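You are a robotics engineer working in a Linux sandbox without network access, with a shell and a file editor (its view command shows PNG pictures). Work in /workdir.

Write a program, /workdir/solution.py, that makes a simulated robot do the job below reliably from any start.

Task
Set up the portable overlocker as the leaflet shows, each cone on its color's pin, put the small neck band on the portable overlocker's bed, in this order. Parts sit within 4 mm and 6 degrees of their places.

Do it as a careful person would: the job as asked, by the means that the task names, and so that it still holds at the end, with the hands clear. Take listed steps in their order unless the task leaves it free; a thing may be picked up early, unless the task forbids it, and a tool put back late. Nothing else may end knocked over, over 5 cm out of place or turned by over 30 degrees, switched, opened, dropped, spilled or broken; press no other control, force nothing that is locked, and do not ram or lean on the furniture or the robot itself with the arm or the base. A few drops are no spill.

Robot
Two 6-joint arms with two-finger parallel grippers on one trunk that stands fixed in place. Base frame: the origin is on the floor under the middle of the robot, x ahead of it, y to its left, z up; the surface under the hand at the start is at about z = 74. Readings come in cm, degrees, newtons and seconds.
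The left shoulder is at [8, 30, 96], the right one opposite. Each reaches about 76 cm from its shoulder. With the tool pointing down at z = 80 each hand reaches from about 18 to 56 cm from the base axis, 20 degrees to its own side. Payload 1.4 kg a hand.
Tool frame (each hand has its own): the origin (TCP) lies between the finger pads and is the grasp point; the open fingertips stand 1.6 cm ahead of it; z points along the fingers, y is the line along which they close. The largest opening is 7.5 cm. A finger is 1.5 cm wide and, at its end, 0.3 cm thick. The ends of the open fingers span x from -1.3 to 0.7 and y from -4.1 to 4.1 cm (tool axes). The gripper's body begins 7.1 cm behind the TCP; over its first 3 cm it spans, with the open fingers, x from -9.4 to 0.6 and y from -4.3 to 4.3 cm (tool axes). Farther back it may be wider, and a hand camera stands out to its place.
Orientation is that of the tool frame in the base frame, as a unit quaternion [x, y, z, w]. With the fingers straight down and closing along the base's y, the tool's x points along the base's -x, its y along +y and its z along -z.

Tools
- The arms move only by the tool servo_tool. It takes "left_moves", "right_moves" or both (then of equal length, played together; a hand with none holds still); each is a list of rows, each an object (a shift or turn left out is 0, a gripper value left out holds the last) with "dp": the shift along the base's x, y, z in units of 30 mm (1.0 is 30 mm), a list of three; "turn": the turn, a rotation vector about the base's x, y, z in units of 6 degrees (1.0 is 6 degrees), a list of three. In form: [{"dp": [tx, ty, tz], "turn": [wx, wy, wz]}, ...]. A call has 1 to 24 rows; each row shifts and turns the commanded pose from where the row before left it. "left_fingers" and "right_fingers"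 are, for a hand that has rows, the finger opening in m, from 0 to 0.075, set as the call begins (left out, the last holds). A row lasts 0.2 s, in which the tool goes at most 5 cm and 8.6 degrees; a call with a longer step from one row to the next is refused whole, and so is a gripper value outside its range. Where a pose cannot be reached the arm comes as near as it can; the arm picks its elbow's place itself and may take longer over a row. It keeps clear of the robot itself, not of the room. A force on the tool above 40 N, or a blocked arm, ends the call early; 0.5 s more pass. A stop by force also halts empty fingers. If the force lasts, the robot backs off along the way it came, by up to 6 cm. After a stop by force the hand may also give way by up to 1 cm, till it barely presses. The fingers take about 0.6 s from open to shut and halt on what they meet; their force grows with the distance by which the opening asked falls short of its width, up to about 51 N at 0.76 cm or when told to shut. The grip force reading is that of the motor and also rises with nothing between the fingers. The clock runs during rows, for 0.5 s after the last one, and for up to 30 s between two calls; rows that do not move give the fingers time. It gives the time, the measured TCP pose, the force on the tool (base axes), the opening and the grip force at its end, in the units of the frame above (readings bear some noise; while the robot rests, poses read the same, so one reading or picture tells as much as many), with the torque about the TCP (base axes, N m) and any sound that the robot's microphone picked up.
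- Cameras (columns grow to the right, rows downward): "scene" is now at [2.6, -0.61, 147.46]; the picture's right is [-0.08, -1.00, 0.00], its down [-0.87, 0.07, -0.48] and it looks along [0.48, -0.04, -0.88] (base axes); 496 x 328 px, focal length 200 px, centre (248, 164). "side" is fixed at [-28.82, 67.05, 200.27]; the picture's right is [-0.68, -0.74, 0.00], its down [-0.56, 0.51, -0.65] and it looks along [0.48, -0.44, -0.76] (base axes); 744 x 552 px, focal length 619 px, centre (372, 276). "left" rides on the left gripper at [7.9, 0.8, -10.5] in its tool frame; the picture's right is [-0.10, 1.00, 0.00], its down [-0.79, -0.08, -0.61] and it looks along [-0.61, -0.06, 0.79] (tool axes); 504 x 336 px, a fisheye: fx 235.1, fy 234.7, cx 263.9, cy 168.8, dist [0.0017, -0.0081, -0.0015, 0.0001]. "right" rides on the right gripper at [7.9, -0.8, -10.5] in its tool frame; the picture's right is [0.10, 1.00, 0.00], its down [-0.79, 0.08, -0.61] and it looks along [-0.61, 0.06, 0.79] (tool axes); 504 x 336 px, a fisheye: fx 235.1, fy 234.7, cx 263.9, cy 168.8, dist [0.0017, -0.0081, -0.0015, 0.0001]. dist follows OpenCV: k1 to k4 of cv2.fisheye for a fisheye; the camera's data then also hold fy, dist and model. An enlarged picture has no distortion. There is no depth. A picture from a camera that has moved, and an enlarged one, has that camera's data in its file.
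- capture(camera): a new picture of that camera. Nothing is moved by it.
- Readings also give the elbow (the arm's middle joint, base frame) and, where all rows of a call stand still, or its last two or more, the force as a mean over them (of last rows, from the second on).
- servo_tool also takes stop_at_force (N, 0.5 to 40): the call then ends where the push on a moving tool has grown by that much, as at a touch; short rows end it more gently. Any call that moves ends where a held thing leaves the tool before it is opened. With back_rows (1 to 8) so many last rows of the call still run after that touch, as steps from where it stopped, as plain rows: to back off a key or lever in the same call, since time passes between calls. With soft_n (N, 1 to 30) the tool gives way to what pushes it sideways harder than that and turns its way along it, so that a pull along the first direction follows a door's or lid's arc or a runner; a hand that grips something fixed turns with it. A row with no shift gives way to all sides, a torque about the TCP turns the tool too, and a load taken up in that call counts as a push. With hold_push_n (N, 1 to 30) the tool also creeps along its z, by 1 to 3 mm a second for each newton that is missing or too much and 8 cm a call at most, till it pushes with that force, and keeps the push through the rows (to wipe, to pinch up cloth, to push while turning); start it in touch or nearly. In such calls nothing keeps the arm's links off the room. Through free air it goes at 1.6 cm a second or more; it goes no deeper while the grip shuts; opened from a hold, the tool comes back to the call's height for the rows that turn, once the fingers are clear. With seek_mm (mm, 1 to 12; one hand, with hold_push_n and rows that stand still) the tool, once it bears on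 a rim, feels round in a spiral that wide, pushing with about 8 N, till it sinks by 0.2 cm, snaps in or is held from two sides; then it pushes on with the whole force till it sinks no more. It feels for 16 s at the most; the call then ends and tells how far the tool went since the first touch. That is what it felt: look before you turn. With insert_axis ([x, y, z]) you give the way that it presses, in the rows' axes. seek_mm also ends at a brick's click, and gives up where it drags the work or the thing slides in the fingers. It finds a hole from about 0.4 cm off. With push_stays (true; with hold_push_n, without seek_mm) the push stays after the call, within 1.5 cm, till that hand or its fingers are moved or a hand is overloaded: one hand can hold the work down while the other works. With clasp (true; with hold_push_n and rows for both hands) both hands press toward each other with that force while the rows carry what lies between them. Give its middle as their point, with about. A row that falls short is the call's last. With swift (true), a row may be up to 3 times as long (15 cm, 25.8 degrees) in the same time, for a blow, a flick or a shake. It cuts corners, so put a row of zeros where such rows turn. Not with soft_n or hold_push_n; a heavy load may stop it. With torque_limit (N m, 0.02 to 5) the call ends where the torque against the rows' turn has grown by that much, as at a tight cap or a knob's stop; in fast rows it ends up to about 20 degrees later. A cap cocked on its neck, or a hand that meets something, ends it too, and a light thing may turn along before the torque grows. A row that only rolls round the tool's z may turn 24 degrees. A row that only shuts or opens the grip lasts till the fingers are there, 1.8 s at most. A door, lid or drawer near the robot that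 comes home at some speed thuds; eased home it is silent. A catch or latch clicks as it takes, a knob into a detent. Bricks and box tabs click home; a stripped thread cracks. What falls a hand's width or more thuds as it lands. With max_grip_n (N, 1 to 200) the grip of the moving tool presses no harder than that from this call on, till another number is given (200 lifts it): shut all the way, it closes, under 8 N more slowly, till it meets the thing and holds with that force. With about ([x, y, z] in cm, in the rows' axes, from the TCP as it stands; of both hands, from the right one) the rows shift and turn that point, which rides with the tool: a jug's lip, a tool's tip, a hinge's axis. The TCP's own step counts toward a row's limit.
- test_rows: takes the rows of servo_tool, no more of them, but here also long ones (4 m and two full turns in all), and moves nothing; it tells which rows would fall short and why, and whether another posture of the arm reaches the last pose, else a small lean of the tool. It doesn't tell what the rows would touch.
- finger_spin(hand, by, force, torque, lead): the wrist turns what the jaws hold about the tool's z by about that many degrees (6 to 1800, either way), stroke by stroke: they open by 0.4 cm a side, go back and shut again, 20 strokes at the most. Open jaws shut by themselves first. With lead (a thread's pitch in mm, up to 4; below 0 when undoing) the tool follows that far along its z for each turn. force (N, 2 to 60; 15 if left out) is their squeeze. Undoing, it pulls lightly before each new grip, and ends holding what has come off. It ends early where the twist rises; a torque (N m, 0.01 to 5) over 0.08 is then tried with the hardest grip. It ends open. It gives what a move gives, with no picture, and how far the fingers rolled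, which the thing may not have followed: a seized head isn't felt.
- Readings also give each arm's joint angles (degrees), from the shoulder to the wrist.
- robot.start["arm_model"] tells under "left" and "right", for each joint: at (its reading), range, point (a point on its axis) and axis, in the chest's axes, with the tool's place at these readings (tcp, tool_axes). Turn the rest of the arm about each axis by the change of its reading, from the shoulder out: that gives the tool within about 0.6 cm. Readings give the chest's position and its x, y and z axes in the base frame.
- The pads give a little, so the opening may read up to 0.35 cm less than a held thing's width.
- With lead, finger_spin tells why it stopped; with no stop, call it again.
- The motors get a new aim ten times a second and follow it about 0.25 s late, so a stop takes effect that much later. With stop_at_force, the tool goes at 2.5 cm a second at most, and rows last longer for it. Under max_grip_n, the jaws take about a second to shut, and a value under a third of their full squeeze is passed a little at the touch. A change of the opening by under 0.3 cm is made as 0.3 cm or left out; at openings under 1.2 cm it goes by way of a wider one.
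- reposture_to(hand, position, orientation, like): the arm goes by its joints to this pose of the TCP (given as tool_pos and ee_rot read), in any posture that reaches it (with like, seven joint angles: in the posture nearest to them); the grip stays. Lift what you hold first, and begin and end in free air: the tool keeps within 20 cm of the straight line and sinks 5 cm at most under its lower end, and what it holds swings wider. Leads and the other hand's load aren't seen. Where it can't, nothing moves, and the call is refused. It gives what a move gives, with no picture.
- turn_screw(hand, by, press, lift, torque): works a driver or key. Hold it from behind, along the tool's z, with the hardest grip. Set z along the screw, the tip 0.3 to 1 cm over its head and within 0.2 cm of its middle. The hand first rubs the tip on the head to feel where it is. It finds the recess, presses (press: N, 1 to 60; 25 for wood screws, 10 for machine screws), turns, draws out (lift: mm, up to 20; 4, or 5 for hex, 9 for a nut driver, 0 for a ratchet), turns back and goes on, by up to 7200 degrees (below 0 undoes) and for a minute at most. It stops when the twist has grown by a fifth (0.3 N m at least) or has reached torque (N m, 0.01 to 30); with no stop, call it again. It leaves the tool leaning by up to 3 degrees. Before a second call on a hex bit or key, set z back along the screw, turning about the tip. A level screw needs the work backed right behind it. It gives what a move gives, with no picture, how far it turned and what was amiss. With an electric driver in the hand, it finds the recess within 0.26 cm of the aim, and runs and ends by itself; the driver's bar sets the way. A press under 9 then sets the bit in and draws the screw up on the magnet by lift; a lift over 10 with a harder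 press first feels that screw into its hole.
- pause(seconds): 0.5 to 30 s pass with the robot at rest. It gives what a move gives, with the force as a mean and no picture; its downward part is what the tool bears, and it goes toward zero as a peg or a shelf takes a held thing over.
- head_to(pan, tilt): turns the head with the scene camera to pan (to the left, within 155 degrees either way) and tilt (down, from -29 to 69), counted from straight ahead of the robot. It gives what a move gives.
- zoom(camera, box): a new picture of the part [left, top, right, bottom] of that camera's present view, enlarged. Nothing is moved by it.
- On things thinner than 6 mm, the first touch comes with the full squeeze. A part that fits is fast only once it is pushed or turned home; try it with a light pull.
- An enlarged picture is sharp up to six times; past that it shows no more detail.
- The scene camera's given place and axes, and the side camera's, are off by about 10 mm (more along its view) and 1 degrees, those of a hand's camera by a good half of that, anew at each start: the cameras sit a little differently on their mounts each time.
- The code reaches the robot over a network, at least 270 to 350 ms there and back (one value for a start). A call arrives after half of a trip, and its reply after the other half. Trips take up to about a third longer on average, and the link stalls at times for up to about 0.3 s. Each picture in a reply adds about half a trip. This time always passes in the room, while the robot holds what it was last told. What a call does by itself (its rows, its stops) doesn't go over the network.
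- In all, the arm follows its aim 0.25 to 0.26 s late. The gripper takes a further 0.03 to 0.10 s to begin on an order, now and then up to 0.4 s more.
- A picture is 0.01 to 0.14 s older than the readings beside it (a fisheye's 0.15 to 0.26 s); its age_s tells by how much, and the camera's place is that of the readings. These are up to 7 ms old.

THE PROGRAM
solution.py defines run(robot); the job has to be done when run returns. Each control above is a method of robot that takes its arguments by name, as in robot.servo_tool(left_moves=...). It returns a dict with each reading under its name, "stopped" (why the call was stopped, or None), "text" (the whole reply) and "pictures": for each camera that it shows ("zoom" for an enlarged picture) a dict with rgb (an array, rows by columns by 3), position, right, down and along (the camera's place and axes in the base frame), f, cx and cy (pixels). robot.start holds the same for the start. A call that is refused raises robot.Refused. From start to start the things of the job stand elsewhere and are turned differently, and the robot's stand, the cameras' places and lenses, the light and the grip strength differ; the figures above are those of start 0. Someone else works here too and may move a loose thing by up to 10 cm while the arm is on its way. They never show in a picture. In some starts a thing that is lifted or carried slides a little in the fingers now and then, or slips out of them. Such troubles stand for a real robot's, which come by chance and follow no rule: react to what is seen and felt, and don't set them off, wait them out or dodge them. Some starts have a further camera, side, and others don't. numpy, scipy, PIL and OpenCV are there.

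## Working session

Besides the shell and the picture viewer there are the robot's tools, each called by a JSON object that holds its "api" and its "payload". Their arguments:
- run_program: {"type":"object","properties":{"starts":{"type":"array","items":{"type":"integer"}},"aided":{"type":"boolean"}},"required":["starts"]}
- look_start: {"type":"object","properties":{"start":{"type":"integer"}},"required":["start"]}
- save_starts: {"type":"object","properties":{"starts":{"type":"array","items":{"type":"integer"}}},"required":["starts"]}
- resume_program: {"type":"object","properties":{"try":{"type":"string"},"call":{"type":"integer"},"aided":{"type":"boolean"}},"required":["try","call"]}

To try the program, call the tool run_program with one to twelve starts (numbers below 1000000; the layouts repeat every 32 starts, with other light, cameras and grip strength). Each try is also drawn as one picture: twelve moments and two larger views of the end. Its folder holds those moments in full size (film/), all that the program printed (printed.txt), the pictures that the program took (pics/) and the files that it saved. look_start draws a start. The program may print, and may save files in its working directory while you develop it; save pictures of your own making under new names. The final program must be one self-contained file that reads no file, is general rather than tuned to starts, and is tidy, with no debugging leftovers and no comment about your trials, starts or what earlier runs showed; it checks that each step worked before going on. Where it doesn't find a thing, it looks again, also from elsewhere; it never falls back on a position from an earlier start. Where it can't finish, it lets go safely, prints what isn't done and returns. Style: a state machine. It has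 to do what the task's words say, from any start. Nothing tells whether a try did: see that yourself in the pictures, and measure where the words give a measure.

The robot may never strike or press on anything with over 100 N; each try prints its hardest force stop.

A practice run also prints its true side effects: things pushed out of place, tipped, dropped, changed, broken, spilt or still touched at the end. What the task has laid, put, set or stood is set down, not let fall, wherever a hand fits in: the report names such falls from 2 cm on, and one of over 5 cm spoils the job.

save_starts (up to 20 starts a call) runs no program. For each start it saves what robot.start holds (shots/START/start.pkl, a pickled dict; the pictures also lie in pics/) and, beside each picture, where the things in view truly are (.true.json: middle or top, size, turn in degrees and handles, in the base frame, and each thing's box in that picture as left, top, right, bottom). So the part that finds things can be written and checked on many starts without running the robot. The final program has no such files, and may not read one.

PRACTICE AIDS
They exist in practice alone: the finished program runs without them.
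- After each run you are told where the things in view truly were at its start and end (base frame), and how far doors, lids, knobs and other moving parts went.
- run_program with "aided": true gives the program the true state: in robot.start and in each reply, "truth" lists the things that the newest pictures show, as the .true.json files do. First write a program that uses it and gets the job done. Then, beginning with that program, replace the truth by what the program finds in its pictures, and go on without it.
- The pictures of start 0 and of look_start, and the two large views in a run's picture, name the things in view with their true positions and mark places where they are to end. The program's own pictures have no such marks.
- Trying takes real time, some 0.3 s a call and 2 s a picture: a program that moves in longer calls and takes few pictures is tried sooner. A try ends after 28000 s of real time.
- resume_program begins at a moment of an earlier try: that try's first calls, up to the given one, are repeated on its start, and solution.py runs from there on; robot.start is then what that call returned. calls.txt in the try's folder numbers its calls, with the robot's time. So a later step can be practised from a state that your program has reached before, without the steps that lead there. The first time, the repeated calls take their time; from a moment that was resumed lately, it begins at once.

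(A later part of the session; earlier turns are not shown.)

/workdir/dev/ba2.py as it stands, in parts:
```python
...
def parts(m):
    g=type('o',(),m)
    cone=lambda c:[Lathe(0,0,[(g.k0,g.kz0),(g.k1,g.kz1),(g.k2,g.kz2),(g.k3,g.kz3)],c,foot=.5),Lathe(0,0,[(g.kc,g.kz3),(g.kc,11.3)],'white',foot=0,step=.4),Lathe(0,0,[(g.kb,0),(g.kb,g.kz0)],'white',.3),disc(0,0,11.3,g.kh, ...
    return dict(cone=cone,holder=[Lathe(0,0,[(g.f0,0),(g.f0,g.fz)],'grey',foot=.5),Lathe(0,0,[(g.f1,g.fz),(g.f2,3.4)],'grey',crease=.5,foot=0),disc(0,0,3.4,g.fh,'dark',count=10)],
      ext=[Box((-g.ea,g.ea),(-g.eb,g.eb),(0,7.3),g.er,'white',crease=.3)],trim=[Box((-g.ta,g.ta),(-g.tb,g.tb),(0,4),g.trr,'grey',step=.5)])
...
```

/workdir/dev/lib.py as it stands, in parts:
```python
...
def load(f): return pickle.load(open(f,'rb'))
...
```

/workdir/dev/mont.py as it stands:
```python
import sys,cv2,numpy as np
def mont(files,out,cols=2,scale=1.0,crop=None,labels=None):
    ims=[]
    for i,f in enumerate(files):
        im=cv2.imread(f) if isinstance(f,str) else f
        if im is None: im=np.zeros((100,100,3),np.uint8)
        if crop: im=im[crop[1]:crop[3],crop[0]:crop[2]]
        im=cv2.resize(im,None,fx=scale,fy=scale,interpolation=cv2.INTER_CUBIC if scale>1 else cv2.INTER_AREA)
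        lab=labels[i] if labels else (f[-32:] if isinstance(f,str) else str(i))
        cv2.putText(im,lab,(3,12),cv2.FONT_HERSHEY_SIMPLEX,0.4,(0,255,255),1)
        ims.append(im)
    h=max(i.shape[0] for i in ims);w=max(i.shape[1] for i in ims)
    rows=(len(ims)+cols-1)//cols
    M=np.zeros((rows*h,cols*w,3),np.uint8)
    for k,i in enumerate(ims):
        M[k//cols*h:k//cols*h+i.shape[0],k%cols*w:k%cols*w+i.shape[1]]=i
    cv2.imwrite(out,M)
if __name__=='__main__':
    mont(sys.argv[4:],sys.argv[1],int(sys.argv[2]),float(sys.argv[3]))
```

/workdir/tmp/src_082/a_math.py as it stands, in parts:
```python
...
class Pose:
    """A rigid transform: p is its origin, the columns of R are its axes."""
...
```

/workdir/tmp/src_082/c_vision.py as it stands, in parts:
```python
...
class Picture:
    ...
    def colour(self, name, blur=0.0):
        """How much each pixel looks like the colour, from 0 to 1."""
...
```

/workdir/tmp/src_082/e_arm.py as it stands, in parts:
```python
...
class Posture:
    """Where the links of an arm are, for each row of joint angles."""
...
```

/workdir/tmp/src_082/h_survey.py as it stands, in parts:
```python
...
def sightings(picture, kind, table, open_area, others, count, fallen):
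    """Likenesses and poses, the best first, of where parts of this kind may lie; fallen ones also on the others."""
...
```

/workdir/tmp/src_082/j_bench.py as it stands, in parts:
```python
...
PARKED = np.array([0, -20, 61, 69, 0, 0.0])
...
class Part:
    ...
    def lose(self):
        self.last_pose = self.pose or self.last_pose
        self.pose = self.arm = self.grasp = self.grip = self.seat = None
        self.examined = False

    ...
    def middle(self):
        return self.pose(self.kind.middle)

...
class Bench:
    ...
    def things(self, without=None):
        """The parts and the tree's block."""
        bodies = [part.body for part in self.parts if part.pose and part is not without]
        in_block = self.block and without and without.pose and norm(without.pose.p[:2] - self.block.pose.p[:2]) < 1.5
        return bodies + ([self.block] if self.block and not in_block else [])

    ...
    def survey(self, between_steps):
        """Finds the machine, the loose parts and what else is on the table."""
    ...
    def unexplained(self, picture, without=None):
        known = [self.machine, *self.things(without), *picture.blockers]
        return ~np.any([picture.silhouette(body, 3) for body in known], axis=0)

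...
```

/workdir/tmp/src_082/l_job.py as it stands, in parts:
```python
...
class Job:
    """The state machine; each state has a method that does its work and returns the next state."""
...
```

```bash
cd /workdir && awk '$2>395 && $2<680' runs/082_start214/calls.txt | awk '{print $1,$2,$4}' | grep -v zoom | tr '\n' ';' | cut -c1-3000; echo; ls runs/082_start214/pics | grep -E "scene.png|left.png" | tr '\n' ' '
```

```text
182 400.0 servo_tool;183 402.1 servo_tool;184 403.7 servo_tool;185 405.8 servo_tool;186 406.1 capture;188 411.9 servo_tool;189 412.3 capture;196 422.6 servo_tool;197 427.9 servo_tool;198 428.2 capture;199 431.1 servo_tool;200 431.4 capture;201 433.7 servo_tool;202 436.4 servo_tool;203 438.1 servo_tool;204 438.4 capture;205 444.1 servo_tool;206 444.5 capture;207 446.0 servo_tool;208 447.1 servo_tool;209 448.2 servo_tool;210 448.6 capture;211 450.0 servo_tool;212 451.0 servo_tool;213 455.5 servo_tool;214 457.6 servo_tool;215 462.8 servo_tool;216 464.9 servo_tool;217 466.6 servo_tool;218 468.8 servo_tool;219 469.1 capture;221 474.6 servo_tool;222 475.0 capture;229 485.4 servo_tool;230 490.5 servo_tool;231 490.9 capture;232 492.5 pause;233 492.9 capture;234 495.8 servo_tool;235 496.1 capture;236 498.3 servo_tool;237 501.1 servo_tool;238 502.8 servo_tool;239 503.2 capture;240 507.3 servo_tool;241 507.7 capture;242 509.3 servo_tool;243 510.4 servo_tool;244 510.7 capture;245 512.2 servo_tool;246 513.3 servo_tool;247 514.4 servo_tool;248 519.2 servo_tool;249 521.3 servo_tool;250 523.4 servo_tool;251 529.0 servo_tool;252 531.7 servo_tool;253 533.8 servo_tool;254 535.9 servo_tool;255 537.6 servo_tool;256 539.6 servo_tool;257 540.0 capture;259 545.7 servo_tool;260 546.1 capture;267 559.8 capture;274 574.5 servo_tool;275 578.2 servo_tool;276 581.8 servo_tool;277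 582.1 capture;278 586.0 servo_tool;279 589.3 servo_tool;280 589.6 capture;287 602.4 capture;294 619.2 servo_tool;295 624.9 servo_tool;296 625.3 capture;297 626.8 pause;298 627.2 capture;299 633.3 servo_tool;300 633.8 capture;307 646.9 servo_tool;308 647.2 capture;309 651.9 servo_tool;310 654.8 servo_tool;311 655.2 capture;312 658.2 servo_tool;313 659.3 servo_tool;314 659.7 capture;315 662.0 servo_tool;316 664.8 servo_tool;317 666.5 servo_tool;318 666.9 capture;319 671.9 servo_tool;320 672.2 capture;321 673.7 servo_tool;322 674.8 servo_tool;323 675.9 servo_tool;324 676.2 capture;325 677.6 servo_tool;326 678.6 servo_tool;327 679.7 servo_tool;

000_left.png 000_scene.png 015_scene.png 047_left.png 051_left.png 053_left.png 057_left.png 060_left.png 062_left.png 065_left.png 067_left.png 110_scene.png 145_scene.png 156_left.png 158_left.png 162_left.png 164_left.png 168_left.png 169_left.png 172_left.png 175_left.png 184_left.png 188_scene.png 197_left.png 200_left.png 204_left.png 206_left.png 210_left.png 219_left.png 223_scene.png 232_left.png 234_left.png 239_left.png 241_left.png 245_left.png 255_left.png 258_scene.png 267_left.png 269_left.png 271_left.png 276_left.png 278_left.png 281_left.png 295_left.png 298_scene.png 305_scene.png 315_left.png 319_scene.png 326_scene.png 335_left.png 337_left.png 339_scene.png 347_left.png 350_left.png 353_left.png 357_left.png 360_left.png 364_left.png 375_left.png 378_scene.png 387_left.png 391_left.png 396_left.png 398_left.png 400_left.png 410_left.png 413_scene.png 422_left.png 425_left.png 430_left.png 432_left.png 436_left.png 447_left.png 450_scene.png 459_left.png 461_left.png 463_left.png 467_left.png 469_left.png 471_left.png 474_left.png 484_left.png 487_scene.png 496_left.png 498_left.png 502_left.png 504_left.png 508_left.png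 518_left.png 521_scene.png 531_left.png 533_left.png 536_left.png 543_left.png 547_left.png 548_left.png 561_left.png 605_left.png 607_left.png 612_scene.png 621_left.png 624_left.png 630_left.png 632_left.png 634_left.png 647_scene.png 
```

```bash
cd /workdir && P=runs/082_start214/pics; ls $P | grep png | awk -F_ '$1>=298 && $1<=345' | tr '\n' ' '; python dev/mont.py tmp/m214.png 3 1.2 $P/298_scene.png $P/315_left.png $P/319_scene.png $P/335_left.png $P/337_left.png $P/347_left.png
```

```text
298_scene.png 299_zoom.png 300_zoom.png 301_zoom.png 302_zoom.png 303_zoom.png 304_zoom.png 305_scene.png 306_zoom.png 307_zoom.png 308_zoom.png 309_zoom.png 310_zoom.png 311_zoom.png 315_left.png 319_scene.png 320_zoom.png 321_zoom.png 322_zoom.png 323_zoom.png 324_zoom.png 325_zoom.png 326_scene.png 327_zoom.png 328_zoom.png 329_zoom.png 330_zoom.png 331_zoom.png 332_zoom.png 335_left.png 337_left.png 339_scene.png 340_zoom.png 341_zoom.png 342_zoom.png 343_zoom.png 344_zoom.png 345_zoom.png 
```

View /workdir/tmp/m214.png

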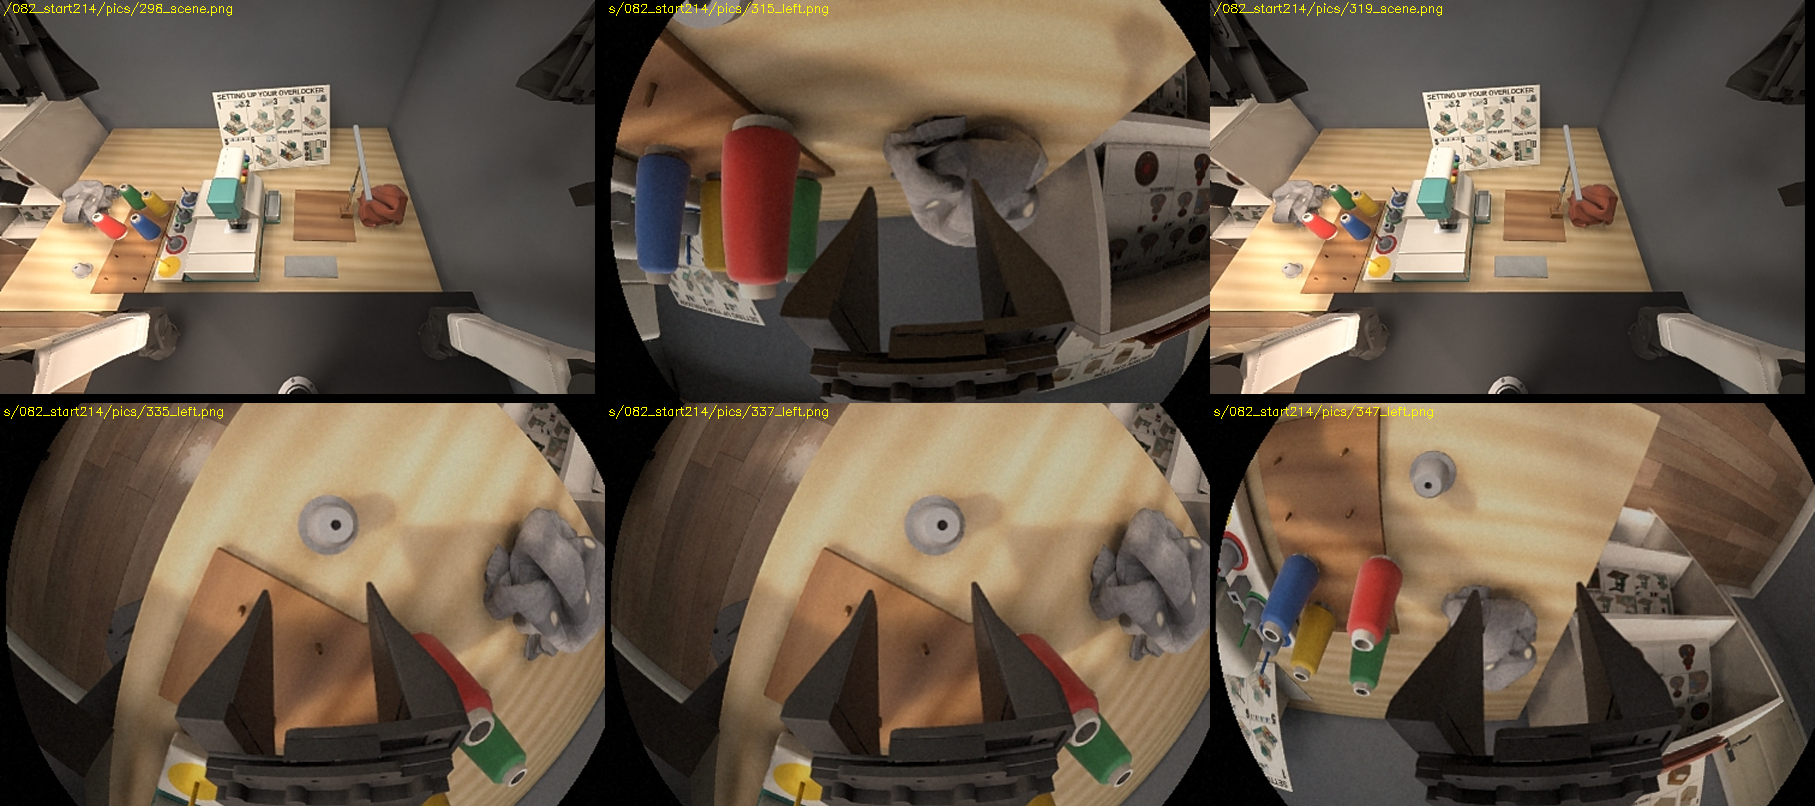

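```bash
cd /workdir && cat dev/lib.py; echo ------; cat dev/sv3.py; echo ------; sed -n 1396,1530p solution.py; grep -n "def panorama" -B2 -A32 solution.py
```

```text
import glob,os
import resource; resource.setrlimit(resource.RLIMIT_AS,(3000<<20,3000<<20)); os.environ["OPENBLAS_NUM_THREADS"]="1"
for f in sorted(glob.glob('/workdir/src/[a-z]_*.py')): exec(compile(open(f).read(),f,'exec'))
import pickle,sys,time,json
sys.path.insert(0,'/workdir/dev')
from mont import mont
np.set_printoptions(suppress=True,precision=2,linewidth=170)
def draw(pic,bodies,scale=1,others=(),gamma=1,shade=True):
    im=(255*(pic.rgb[...,::-1]/255.)**gamma).astype(np.uint8)
    if shade: im[pic.free==0,1]=np.minimum(im[pic.free==0,1],235)+20
    im=cv2.resize(im,None,fx=scale,fy=scale,interpolation=cv2.INTER_CUBIC)
    for b in bodies:
        e=Edges(pic,b,[o for o in bodies if o is not b]+list(others),b.pose.p)
        for u,w in zip(e.pixels,e.crease):
            cv2.circle(im,tuple(np.round(((u+.5)*scale-.5)*8).astype(int)),7,(255,255,0) if w else (255,0,255),-1,cv2.LINE_AA,3)
    return im
def load(f): return pickle.load(open(f,'rb'))
def first(d): return list(d['pictures'].values())[0]
def toolpose(d,h): return Pose(d[h+'_tool_pos'],Rotation.from_quat(d[h+'_ee_rot']).as_matrix())
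------
# replays a later survey: RUN@call (the survey that ended at that call), with the snapshot before it
exec(open('/workdir/dev/off.py').read().split("if __name__")[0])
exec(open('/workdir/dev/sv2.py').read().split('exec(open')[1].split('\n',1)[1].split('def bench')[0])
def later(run,snap,nth=-1,lose=None):
    job=restore(run,snap); b=job.hands
    scenes=sorted(glob.glob(f'/workdir/runs/{run}/pics/*_scene.png')); files=sorted(glob.glob(f'/workdir/runs/{run}/pics/*.png'))
    it=iter(files[files.index(scenes[nth]):])
    b.rig.robot.capture=lambda camera:{'pictures':{'scene':pic(next(it))}}
    b.rig.robot.zoom=lambda camera,box:{'pictures':{'zoom':pic(next(it))}}
    for arm in job.arms: arm.joints=PARKED.copy(); P=Posture(arm.side,PARKED); arm.reading=Pose(P.p[0],P.R[0])
    for p in b.parts:
        if lose in p.name: p.handled=True; p.lose(); part=p
    t=time.time(); picture=b.survey(False); t=time.time()-t
    print(run,f'{t:.0f}s',part.pose and (part.middle,f'tilt {part.pose.tilt:.0f} xup {part.pose.R[2,0]:.2f} score {part.score:.2f}'))
    return job,part,picture
------
# --------------------------------------------------------------------------- finding things in the scene camera's view

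TABLE_TOP, BOARD = 74.0, 0.8
FARTHEST = 79.0  # no hand can take what lies farther ahead


def peaks(share, radius, count):
    """Pixels at the middles of the thickest patches, a radius apart."""
    heap = cv2.GaussianBlur(share[::2, ::2].astype(np.float32), (0, 0), radius / 5)
    floor, found = max(0.3 * heap.max(), 0.02), []
    while len(found) < count and heap.max() > floor:
        spot = cv2.minMaxLoc(heap)[3]
        found.append(2 * np.array(spot))
        cv2.circle(heap, spot, radius // 2, 0, -1)
    return found


def patches(mask, least):
    """The pixels of each connected patch of at least this size, the largest first."""
    _, labels, stats, _ = cv2.connectedComponentsWithStats(mask.astype(np.uint8))
    areas = stats[1:, cv2.CC_STAT_AREA]
    return [np.argwhere(labels == k + 1)[:, ::-1] for k in np.argsort(-areas) if areas[k] >= least]


def grown(mask, radius):
    return cv2.distanceTransform(1 - mask.astype(np.uint8), cv2.DIST_L2, 3) <= radius


def opened(mask, radius):
    """The part of the mask that is at least twice the radius wide."""
    return grown(~grown(~mask, radius), radius)


def closed(mask, radius):
    return ~opened(~mask, radius)


def table_in(picture, machine):
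    """The table top's ranges in x and y, from the wood on all sides of the machine."""
    wood = opened((picture.colour('wood') > 0.5) & (picture.value > 0.3), 3)
    top = patches(wood | picture.silhouette(machine, 8), 0)[0]
    x, y, _ = picture.on_level(top[wood[top[:, 1], top[:, 0]]], TABLE_TOP).T
    near, far = np.percentile(x[np.abs(y) < 30], [0.5, 99.7])
    return np.array([(near, far), np.percentile(y[np.abs(x - far + 8) < 6], [0.3, 99.7])])


def over_table(picture, table, height=0.0):
    """A mask of the pixels that show what lies over the table at this height."""
    rows, columns = picture.free.shape
    spots = picture.on_level(np.dstack(np.meshgrid(np.arange(1, columns, 3), np.arange(1, rows, 3))), TABLE_TOP + height)
    inside = ((spots[..., :2] > table[:, 0]) & (spots[..., :2] < table[:, 1])).all(2)
    return cv2.resize(inside.astype(np.uint8), (columns, rows), interpolation=cv2.INTER_NEAREST) > 0


def likely_poses(picture, body, guesses, span, turn, others):
    """Scores and poses, the best first: each guess slid and turned until its colours fill its outline."""
    slides = np.linspace(-span, span, 11)
    twists = np.array([(x, y, 0, 0, 0, w) for x in slides for y in slides for w in {-turn, 0, turn}])
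    results = []
    for guess in guesses:
        pivot = guess(np.mean(body.bounds(), 0))
        edges = Edges(picture, body.at(guess), others, pivot)
        if len(edges) > 10:
            width = np.clip(0.2 * span * np.median(np.linalg.norm(edges.motion_across[:, :2], axis=1)), 2, 7)
            scores = edges.contrast(twists, width) / (edges.weights[~edges.crease].sum() + 8)
            results.append((scores.max(), guess.moved(twists[scores.argmax()], pivot)))
    return sorted(results, key=lambda result: -result[0])


def find_machine(picture, machine):
    """The machine's fit, searched round the teal patches."""
    head = np.array([0.2, -19.5, 24])
    spots = picture.on_level(peaks(picture.colour('teal'), 60, 3), TABLE_TOP + head[2])
    guesses = [upright(spot, yaw) @ Pose(-head) for spot in spots for yaw in range(0, 360, 12)]
    fits = []
    for _, pose in likely_poses(picture, machine, guesses, 4.0, 4, [])[:4]:
        fits.append(fit_pose(machine.at(pose), [picture], spread(1.5, (1.2, 1.2, 3)), pivot=pose(MACHINE_MIDDLE)))
    return max(fits, key=lambda fit: fit.quality, default=None)


def likeness(picture, kind, fit, others):
    """How well a fitted part agrees with the picture: by its edges, by its colour within, and by how whole it shows."""
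    spots = picture.project(fit.pose(kind.skin))
    whole = ((spots > 0) & (spots < picture.free.shape[::-1])).all(1).mean()
    inside = picture.silhouette(Body([Hull(kind.showy.pieces[0])], fit.pose))
    pixels = np.argwhere(inside)[:, ::-1][::7]
    if len(pixels) < 5:
        return 0.0
    points = picture.pose.p + picture.rays(pixels) * norm(fit.pose(kind.mark) - picture.pose.p)
    seen = ~np.any([body.hides(points, picture.pose.p) for body in [*others, *picture.blockers]], axis=0)
    fill = picture.colour(kind.colour)[pixels[seen, 1], pixels[seen, 0]].sum() / (seen.sum() + 0.1 * len(seen))
    return fit.quality * float(ramp(fill, 0.15, 0.6) * ramp(whole, 0, 0.6))


def sight(picture, kind, pose, others):
    """The likeness and pose of a part that is expected to rest near this pose."""
    tilt = 5 if kind.round or pose.tilt > 45 else 1
    doubt = kind.unspun(spread((0.5, 0.5, 0.4), (tilt, tilt, 4)), pose)
    fit = fit_pose(kind.body.at(pose), [picture], doubt, others, pose(kind.middle))
    odds = 1.0 if pose.tilt < 45 else 0.85 ** (len(kind.rests) - 1) if kind.round else 0.92
    return odds * likeness(picture, kind, fit, others), fit.pose


def shows_holes(picture, pose):
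    """Whether the bed extension has two dark holes, as far apart as its pegs, where its underside is at this pose."""
    x, y = np.meshgrid(np.arange(-42, 43) / 5, np.arange(-12, 13) / 5)
    face = Picture.sample(picture.value, picture.project(pose(np.dstack([x, y, 0 * x])))) + 0.05
    around = np.minimum(*(cv2.morphologyEx(face, cv2.MORPH_CLOSE, np.ones(size)) for size in ((1, 11), (11, 1))))
    depth = cv2.dilate((1 - face / around)[5:-5, 5:-5], np.ones((3, 5)))
    return np.minimum(depth[:, :-60], depth[:, 60:]).max() > 0.17


class Impression:
    """What is kept of a picture to tell later where the same view has changed."""

    def __init__(self, picture):
        self.centre, self.tones = picture.c, np.log(cv2.GaussianBlur(picture.image, (0, 0), 1.5) + 25)

    def changes(self, before):
        warp = np.c_[np.eye(2), self.centre - before.centre]
        change = self.tones - cv2.warpAffine(before.tones, warp, self.tones.shape[1::-1], borderMode=cv2.BORDER_REPLICATE)
        return grown(opened(np.abs(change - np.median(change, (0, 1))).max(2) > 0.13, 3), 5)


def supports(picture, pixel, height, bodies):
    """The levels of the table and the bodies on which a point at this pixel may stand so high."""
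    levels = np.arange(TABLE_TOP + 14, TABLE_TOP + 1.5, -0.2)
    feet, gaps = picture.on_level(pixel, levels[:, None] + height) - height * Z, np.ones(len(levels))
    for body in bodies:
        body.limit(feet, gaps)
    return [TABLE_TOP + BOARD / 2, *levels[1:][np.diff((gaps < 0.1).astype(int)) > 0]]


def sightings(picture, kind, table, open_area, others, count, fallen):
    """Likenesses and poses, the best first, of where parts of this kind may lie; fallen ones also on the others."""
1821-        return self.place(Picture(self.enlarged('scene', corner, size / 6)))
1822-
1823:    def panorama(self, points):
1824-        """One sharp picture of the scene camera that holds these points, put together from enlarged ones."""
1825-        whole = self.view = self.place(Picture(self.call('capture', camera='scene')['pictures']['scene']))
1826-        pixels, size = whole.project(points), np.array(whole.free.shape[::-1])
1827-        low, high = np.clip(pixels.min(0), 0, size), np.clip(pixels.max(0), 0, size)
1828-        tile = size / PANORAMA_SCALE
1829-        counts = np.clip(np.ceil((high - low) / tile - 0.1), 1, PANORAMA_SCALE).astype(int)
1830-        corner = np.clip((low + high - counts * tile) / 2, 0, size - counts * tile)
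1831-        tiles = [[self.enlarged('scene', corner + tile * (column, row), tile) for column in range(counts[0])]
1832-                 for row in range(counts[1])]
1833-        rgb = np.vstack([np.hstack([exposed_like(whole, t) for t in row]) for row in tiles])
1834-        return self.place(Picture({**tiles[0][0], 'rgb': rgb}))
1835-
1836-
1837-# --------------------------------------------------------------------------- what is known of the bench
1838-
1839-PARKED = np.array([0, -20, 61, 69, 0, 0.0])
1840-HEAD_POSES = ((0, 55), (20, 50), (-20, 50))
1841-SURE = 0.6  # the likeness from which on a sighting is trusted
1842-FIELD = [(x, y, z) for x, z in ((17, TABLE_TOP), (80, TABLE_TOP), (66, TABLE_TOP + 29)) for y in (-80, 80)]
1843-
1844-
1845-def other_sides(point, places):
1846-    """A taste for near viewpoints that show the point aslant, and from other sides than these places do."""
1847-    def taste(joints, eyes):
1848-        views = unit(eyes - point)
1849-        alike = sum(ramp(views @ unit(place - point), 0.6, 0.95) for place in places)
1850-        return 6 * alike + 2 * ramp(views[:, 2], 0.6, 0.95) + np.linalg.norm(eyes - point, axis=1) / 12
1851-    return taste
1852-
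1853-
1854-class Part:
1855-    """A thing of the job: loose, in an arm's hand at its grip, or in its seat on the machine."""
```

```bash
cd /workdir && sed -n 368,496p solution.py
```

```text
# --------------------------------------------------------------------------- pictures

CONE_COLOURS = ('blue', 'green', 'red', 'yellow')
COLOUR_NAMES = CONE_COLOURS + ('teal', 'white', 'grey', 'pale', 'dark', 'metal', 'lit')
HUES = {  # hue, its half range and the least saturation
    'blue': (218, 18, 0.36), 'green': (137, 20, 0.28), 'red': (356, 12, 0.36), 'yellow': (50, 11, 0.52),
    'teal': (178, 19, 0.22), 'wood': (37, 18, 0.15)}


def ramp(value, zero, one):
    return np.clip((value - zero) / (one - zero), 0, 1)


CLIPPED = 248


def white_in(rgb):
    """The colour of well-lit white in a picture that shows some."""
    pixels = np.asarray(rgb)[::2, ::2].reshape(-1, 3) + 1.0
    least = pixels.min(1)
    low, high = np.percentile(least, [95, 99])
    white = np.median(pixels[(least >= low) & (least <= high)], 0)
    for _ in range(3):
        shade = pixels / white
        plain = pixels[(np.ptp(shade, axis=1) < 0.13 * shade.max(1)) & (shade.min(1) > 0.6) & (pixels.max(1) < CLIPPED)]
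        if len(plain) > 100:
            cast = np.median(plain / plain.mean(1, keepdims=True), 0)
            white = cast * white.min() / cast.min()
    return white


def round_kernel(radius):
    return cv2.getStructuringElement(cv2.MORPH_ELLIPSE, (2 * radius + 1,) * 2)


class Picture:
    """A camera picture with its place in the room and its white-balanced colour classes."""

    def __init__(self, data, white=None):
        self.rgb = np.asarray(data['rgb'])
        self.f = np.array([data['f'], data.get('fy', data['f'])], float)
        self.c = np.array([data['cx'], data['cy']], float) - 0.5
        self.dist = data.get('dist')
        u, _, v = np.linalg.svd(np.array([data['right'], data['down'], data['along']], float).T)
        self.given = self.pose = Pose(data['position'], u @ v)
        self.image = cv2.GaussianBlur(self.rgb.astype(np.float32), (0, 0), 0.6)
        self.free = np.ones(self.rgb.shape[:2], np.uint8)
        self.free[:2], self.free[-2:], self.free[:, :2], self.free[:, -2:] = 0, 0, 0, 0
        if self.dist is not None:
            rows, columns = np.indices(self.free.shape)
            self.free[np.hypot(columns - self.c[0], rows - self.c[1]) > 1.06 * self.f[0]] = 0
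        self.white = np.asarray(white_in(self.rgb) if white is None else white, np.float32)
        self.hue, self.saturation, self.value = cv2.split(cv2.cvtColor((self.image + 2) / self.white, cv2.COLOR_RGB2HSV))
        self.blockers, self.classes = [], {}

    def colour(self, name, blur=0.0):
        """How much each pixel looks like the colour, from 0 to 1."""
        if (name, blur) not in self.classes:
            if blur:
                share = cv2.GaussianBlur(self.colour(name), (0, 0), blur)
            elif name in HUES:
                hue, spread, least = HUES[name]
                share = (ramp(np.abs(wrap(self.hue - hue)), spread + 4, spread - 4)
                         * ramp(self.saturation, least - 0.07, least + 0.07) * ramp(self.value, 0.1, 0.2))
            elif name == 'white':
                share = ramp(self.saturation, 0.32, 0.2) * ramp(self.value, 0.34, 0.58) * (1 - self.colour('wood'))
            elif name == 'grey':
                cold = ramp(np.abs(wrap(self.hue - 215)), 70, 40)
                bright = ramp(self.value - 0.2 * cold * ramp(self.saturation, 0.02, 0.08), 0.75, 0.9)
                share = (ramp(self.saturation - 0.1 * cold, 0.28, 0.16) * ramp(self.value, 0.08, 0.22)
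                         * (1 - 0.6 * bright) * (1 - self.colour('wood')))
            elif name == 'pale':
                share = np.maximum(self.colour('white'), 0.35 * self.colour('grey'))
            elif name == 'dark':
                share = ramp(self.value, 0.5, 0.28) * ramp(self.saturation * self.value, 0.2, 0.1)
            elif name == 'lit':
                share = ramp(self.value / cv2.GaussianBlur(self.value, (0, 0), 3), 0.98, 1.07)
            else:
                share = np.full_like(self.hue, 0.5)
            self.classes[name, blur] = share.astype(np.float32)
        return self.classes[name, blur]

    def bend(self, angle):
        k, square = self.dist, angle * angle
        return 1 + square * (k[0] + square * (k[1] + square * (k[2] + square * k[3])))

    def project(self, points):
        local = self.pose.local(points)
        if self.dist is None:
            return local[..., :2] / np.maximum(local[..., 2:], 0.05) * self.f + self.c
        radius = np.maximum(np.hypot(local[..., 0], local[..., 1]), 1e-9)
        angle = np.minimum(np.arctan2(radius, local[..., 2]), 1.6)
        return local[..., :2] * (angle * self.bend(angle) / radius)[..., None] * self.f + self.c

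    def rays(self, pixels):
        flat = (np.asarray(pixels, float) - self.c) / self.f
        if self.dist is None:
            return unit(np.concatenate([flat, np.ones_like(flat[..., :1])], -1)) @ self.pose.R.T
        angle = radius = np.maximum(np.linalg.norm(flat, axis=-1, keepdims=True), 1e-9)
        for _ in range(4):
            angle = radius / self.bend(angle)
        return np.concatenate([flat / radius * np.sin(angle), np.cos(angle)], -1) @ self.pose.R.T

    def on_level(self, pixels, z):
        """Where the pixels' rays meet the level plane at height z."""
        rays = self.rays(pixels)
        return self.pose.p + rays * ((z - self.pose.p[2]) / np.minimum(rays[..., 2:], -1e-3))

    @staticmethod
    def sample(image, pixels):
        pixels = np.clip(pixels, -9, 9999).astype(np.float32)
        flat = pixels.reshape(-1, 1, 2) if pixels.ndim != 3 else pixels
        return cv2.remap(image, flat, None, cv2.INTER_LINEAR).reshape(pixels.shape[:-1] + image.shape[2:])

    def shows(self, pixels):
        return self.sample(self.free, pixels) > 0 if len(pixels) else np.zeros(0, bool)

    def silhouette(self, body, margin=0):
        """A mask of the pixels that the body covers."""
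        mask = np.zeros_like(self.free)
        for piece in (piece for shape in body.solids for piece in shape.pieces):
            points = body.pose(piece)
            points = points[self.pose.local(points)[:, 2] > 0.5]
            if len(points) > 2:
                hull = cv2.convexHull((8 * np.clip(self.project(points), -4000, 4000)).round().astype(np.int32))
                cv2.fillConvexPoly(mask, hull, 1, shift=3)
        return cv2.dilate(mask, round_kernel(margin)) > 0
```

```bash
cd /workdir && sed -n 1528,1562p solution.py; sed -n 1786,1822p solution.py; cat dev/off.py | head -40; cat dev/x_mid.py
```

```text
def sightings(picture, kind, table, open_area, others, count, fallen):
    """Likenesses and poses, the best first, of where parts of this kind may lie; fallen ones also on the others."""
    mark, sizes = kind.mark, np.sort(kind.showy.high - kind.showy.low)
    scale = picture.f[0] / (picture.pose.p[2] - TABLE_TOP - mark[2])
    share = picture.colour(kind.colour)
    share = share * (open_area & ~opened(closed(share * open_area > 0.3, 6), 0.65 * scale * norm(sizes[:2])))
    guesses, table = [], np.minimum(table, [[FARTHEST], [np.inf]])
    for rest in kind.rests if fallen or kind.round else kind.rests[:1]:
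        height = rest(mark)[2]
        for spot in peaks(share * over_table(picture, table, BOARD / 2 + height), int(np.clip(4 * sizes[2], 24, 45)), 20):
            guesses += [Pose(picture.on_level(spot, level + height) - R @ mark, R)
                        for level in supports(picture, spot, height, others if fallen else []) for R in kind.turnings(rest, 15)]
    found = []
    for _, pose in likely_poses(picture, kind.body, guesses, np.clip(0.3 * sizes[2], 1.5, 3.5), 5, others):
        near = [(score, other) for score, other in found if norm(pose(mark) - other(mark)) < 2]
        if not any(score > 0.75 or angle_between(pose.R[:, 2], other.R[:, 2]) < 60 for score, other in near):
            found.append(sight(picture, kind, pose, others))
        if len(found) >= 4 + 5 * count or sum(score > 0.75 for score, _ in found) >= count:
            break
    score, pose = max(found, key=lambda result: result[0], default=(1, None))
    if score < 0.85 and not kind.round:
        found += [sight(picture, kind, pose @ Pose(slide * X), others) for slide in (-4.5, -3, -1.5, 1.5, 3, 4.5)]
    return sorted(found, key=lambda result: -result[0])


def heap_over(picture, pixels, slope):
    """A hull for an unknown thing that fills these pixels and rises from its near foot at this slope."""
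    eye = picture.pose.p
    edge = cv2.convexHull(pixels)[:, 0]
    edge = np.vstack([a + np.outer(midpoints(int(norm(b - a)) + 1), b - a) for a, b in zip(edge, np.roll(edge, -1, 0))])
    feet = picture.on_level(edge, TABLE_TOP)
    bearing, radius = np.arctan2(*(feet - eye).T[1::-1]), np.hypot(*(feet - eye).T[:2])
    nearest = np.where(np.abs(bearing[:, None] - bearing) < 0.01, radius, np.inf).min(1)
    share = slope * (radius - nearest) / (eye[2] - TABLE_TOP + slope * radius)
        return fit.quality


class Rig:
    """The robot's arms and its scene camera."""

    def __init__(self, robot):
        self.robot = robot
        self.arms = [Arm(self, 'left', 1), Arm(self, 'right', -1)]
        self.askew = Pose()  # the scene camera's true pose in its given one
        self.view = None  # its last whole picture

    def other(self, arm):
        return self.arms[arm is self.arms[0]]

    def call(self, control, **arguments):
        reply = getattr(self.robot, control)(**arguments)
        if 'left_tool_pos' in reply:
            for arm in self.arms:
                arm.note(reply)
        return reply

    def enlarged(self, camera, corner, size):
        return self.call('zoom', camera=camera, box=[float(v) for v in np.r_[corner, corner + size]])['pictures']['zoom']

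    def place(self, picture):
        """Gives a picture of the scene camera its true place, and the arms that stand in its way."""
        picture.pose = picture.given @ self.askew
        picture.blockers = [body for arm in self.arms for body in arm.bodies()]
        return picture

    def close_up(self, point):
        """The scene camera's sharpest picture round a point."""
        size = np.array(self.view.free.shape[::-1])
        corner = np.clip(self.view.project(point) - size / 12, 0, size * 5 / 6)
        return self.place(Picture(self.enlarged('scene', corner, size / 6)))

# offline: restore a snapshot as a Job without robot
exec(open('/workdir/dev/lib.py').read())
import io
def restore(run,call=None):
    d=glob.glob(f'/workdir/runs/{run}')[0]; st=load('/workdir/shots/0/start.pkl')
    class Fake:
        start=st
        class Refused(Exception): pass
    job=Job(Fake); kinds=[s.kind for s in job.steps]
    class U(pickle.Unpickler):
        def persistent_load(s,k): return Fake if k=='robot' else kinds[k]
        def find_class(s,m,n): return globals()[n] if n in globals() and not m.startswith(('numpy','scipy','builtins','copyreg')) else super().find_class(m,n)
    job.__dict__.update(U(open(f'{d}/snap{call}.pkl','rb')).load())
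    for s in job.steps:
        s.__dict__.setdefault('corner',None)
        if not hasattr(s,'rise'): s.rise=s.mouth-s.drop+1.8
    for a in job.arms: a.__dict__.setdefault('disfavour',0.)
    for p in job.hands.parts:
        if p.grasp: p.grasp.__dict__.setdefault('shy',bool(p.grasp.__dict__.get('shuns')))
    return job
def snaps(run): return sorted(int(f.split('snap')[-1][:-4]) for f in glob.glob(f'/workdir/runs/{run}/snap*'))
def dsc(s): return s and f'{s.cost:.1f}(t{angle_between(s.tool.R[:,2],-Z):.0f} h{heading(s.tool.R[:,2]):.0f})'
def course(job,arm,a,b,opening,part=None,grip=None):
    t=time.time(); c=Course(arm,a,b,opening,job.hands.obstacles(arm,part),part and grip(part.kind.skin)); p=c.find(job.hands.generator,2.)
    if p is None: return f'NONE {time.time()-t:.1f}s gaps {c.end_gaps}'
    p=np.array(p); fine=np.vstack([np.linspace(u,v,10) for u,v in zip(p,p[1:])]); P=Posture(arm.side,fine)
    return f'{len(p)}pt {travel(p[1:],p[:-1]).sum():.0f}/{travel(a,b):.0f} x{P.p[:,0].min():.0f} z{P.p[:,2].max():.0f} {time.time()-t:.1f}s'
def rehearse(job):
    t=time.time()
    try: job.plan()
    except Setback as e: return f'{e} {time.time()-t:.0f}s'
    l,part,arm=job.leg,job.part,job.leg.arm
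    s=f"{job.step.name[-7:]} {l.cost:.1f} {arm.name[0]} w{l.grasp.width} {dsc(l.pick)} {dsc(l.place)} {'' if l.final else 'air' if l.taker else 'table'} {time.time()-t:.0f}s"
    if l.pick:
        grip=l.pick.tool.inv()@part.pose; rise=job.step.rise if l.final else 0 if l.taker else part.kind.lift
        s+=' | '+course(job,arm,arm.joints,arm.posture_for(l.pick.tool.shifted(l.pick.way)),l.grasp.opening)
        s+=' | '+course(job,arm,arm.posture_for(l.pick.tool.shifted(part.kind.lift*Z)),arm.posture_for(l.place.tool.shifted(rise*Z)),l.grasp.width,part,grip)
    return s
if __name__=='__main__' and len(sys.argv)>1:
    for a in sys.argv[1:]:
_init2=Job.__init__
def init2(self,robot):
    class Fake: start=MID_START
    _init(self,Fake); self.robot=self.hands.rig.robot=robot
    for k in MID_DONE:
        s,p=self.steps[k],self.hands.parts[k]; s.part=p; p.seat=s.seat; p.pose=Pose((0,0,-100))
    for k in MID_HANDLED: self.hands.parts[k].handled=True
    self.step=self.steps[MID_HANDLED[0]]
    def start(self):
        self.hands.rig.call('pause',seconds=0.5); return State.SURVEY
    Job.start=start
Job.__init__=init2
```

```bash
cd /workdir && cat > tmp/h214.py <<'EOF'
exec(open('/workdir/dev/lib.py').read())
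def pic(f):
    d=json.load(open(f[:-3]+'json')); d['rgb']=cv2.imread(f)[...,::-1].copy(); return d
def job_at(run,scene,job=None):
    st=load('/workdir/shots/0/start.pkl')
    class Fake:
        start=st
        class Refused(Exception): pass
    job=job or Job(Fake); b=job.hands
    files=sorted(glob.glob(f'/workdir/runs/{run}/pics/*.png')); it=iter(files[files.index(scene):])
    b.rig.robot.capture=lambda camera:{'pictures':{'scene':pic(next(it))}}
    b.rig.robot.zoom=lambda camera,box:{'pictures':{'zoom':pic(next(it))}}
    for arm in job.arms: arm.joints=PARKED.copy(); P=Posture(arm.side,PARKED); arm.reading=Pose(P.p[0],P.R[0])
    return job,b.survey(False)
if __name__=='__main__':
    run='082_start214'; job=None
    for scene in sorted(glob.glob(f'/workdir/runs/{run}/pics/*_scene.png'))[1:9]:
        job,p=job_at(run,scene,job); b=job.hands
        print(scene[-14:],[(q.middle[:2].round(),round(q.score,2)) for q in b.parts if 'holder' in q.name and q.pose])
    kind=b.parts[2].kind
    for q in b.parts:
        if q.kind is kind: q.lose()
    for s,pose in sightings(p,kind,b.table,b.unexplained(p),[b.machine,*b.things()],1,False): print(round(s,2),pose(kind.middle),round(pose.tilt))
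    cv2.imwrite('/workdir/tmp/p.png',np.vstack([p.rgb[...,::-1],cv2.cvtColor((255*p.colour('grey')).astype(np.uint8),cv2.COLOR_GRAY2BGR)]))
EOF
python tmp/h214.py
```

```text
/015_scene.png [(array([56., 70.]), np.float64(0.5)), (array([24., 58.]), np.float64(0.88)), (array([31., 49.]), np.float64(0.95)), (array([24., 49.]), np.float64(1.0))]
/110_scene.png [(array([56., 70.]), np.float64(0.5)), (array([24., 58.]), np.float64(0.88)), (array([31., 49.]), np.float64(0.95)), (array([24., 49.]), np.float64(1.0))]
/145_scene.png [(array([56., 70.]), np.float64(0.5)), (array([24., 58.]), np.float64(0.88)), (array([31., 49.]), np.float64(0.95)), (array([24., 49.]), np.float64(1.0))]
/188_scene.png [(array([56., 70.]), np.float64(0.5)), (array([24., 58.]), np.float64(0.88)), (array([31., 49.]), np.float64(0.95)), (array([24., 49.]), np.float64(1.0))]
/223_scene.png [(array([56., 70.]), np.float64(0.5)), (array([24., 58.]), np.float64(0.88)), (array([54.,  9.]), np.float64(0.5)), (array([24., 49.]), np.float64(1.0))]
/258_scene.png [(array([56., 70.]), np.float64(0.5)), (array([54.,  9.]), np.float64(0.5)), (array([24., 49.]), np.float64(1.0))]
/298_scene.png [(array([56., 70.]), np.float64(0.5)), (array([54.,  9.]), np.float64(0.5)), (array([45., 80.]), np.float64(0.36))]
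/305_scene.png [(array([56., 70.]), np.float64(0.5)), (array([53., 40.]), np.float64(0.33)), (array([54.,  9.]), np.float64(0.5)), (array([45., 80.]), np.float64(0.36))]
0.55 [56.03 70.8  76.63] 116
0.54 [55.73 69.91 76.07] 5
0.45 [56.52 67.63 75.94] 109
0.45 [54.66 69.65 76.09] 178
0.37 [42.81 71.56 75.75] 113
0.34 [44.82 80.18 76.09] 109
0.33 [44.24 80.04 76.1 ] 111
0.33 [26.14 65.2  76.16] 106
0.31 [25.33 63.96 76.07] 177
```

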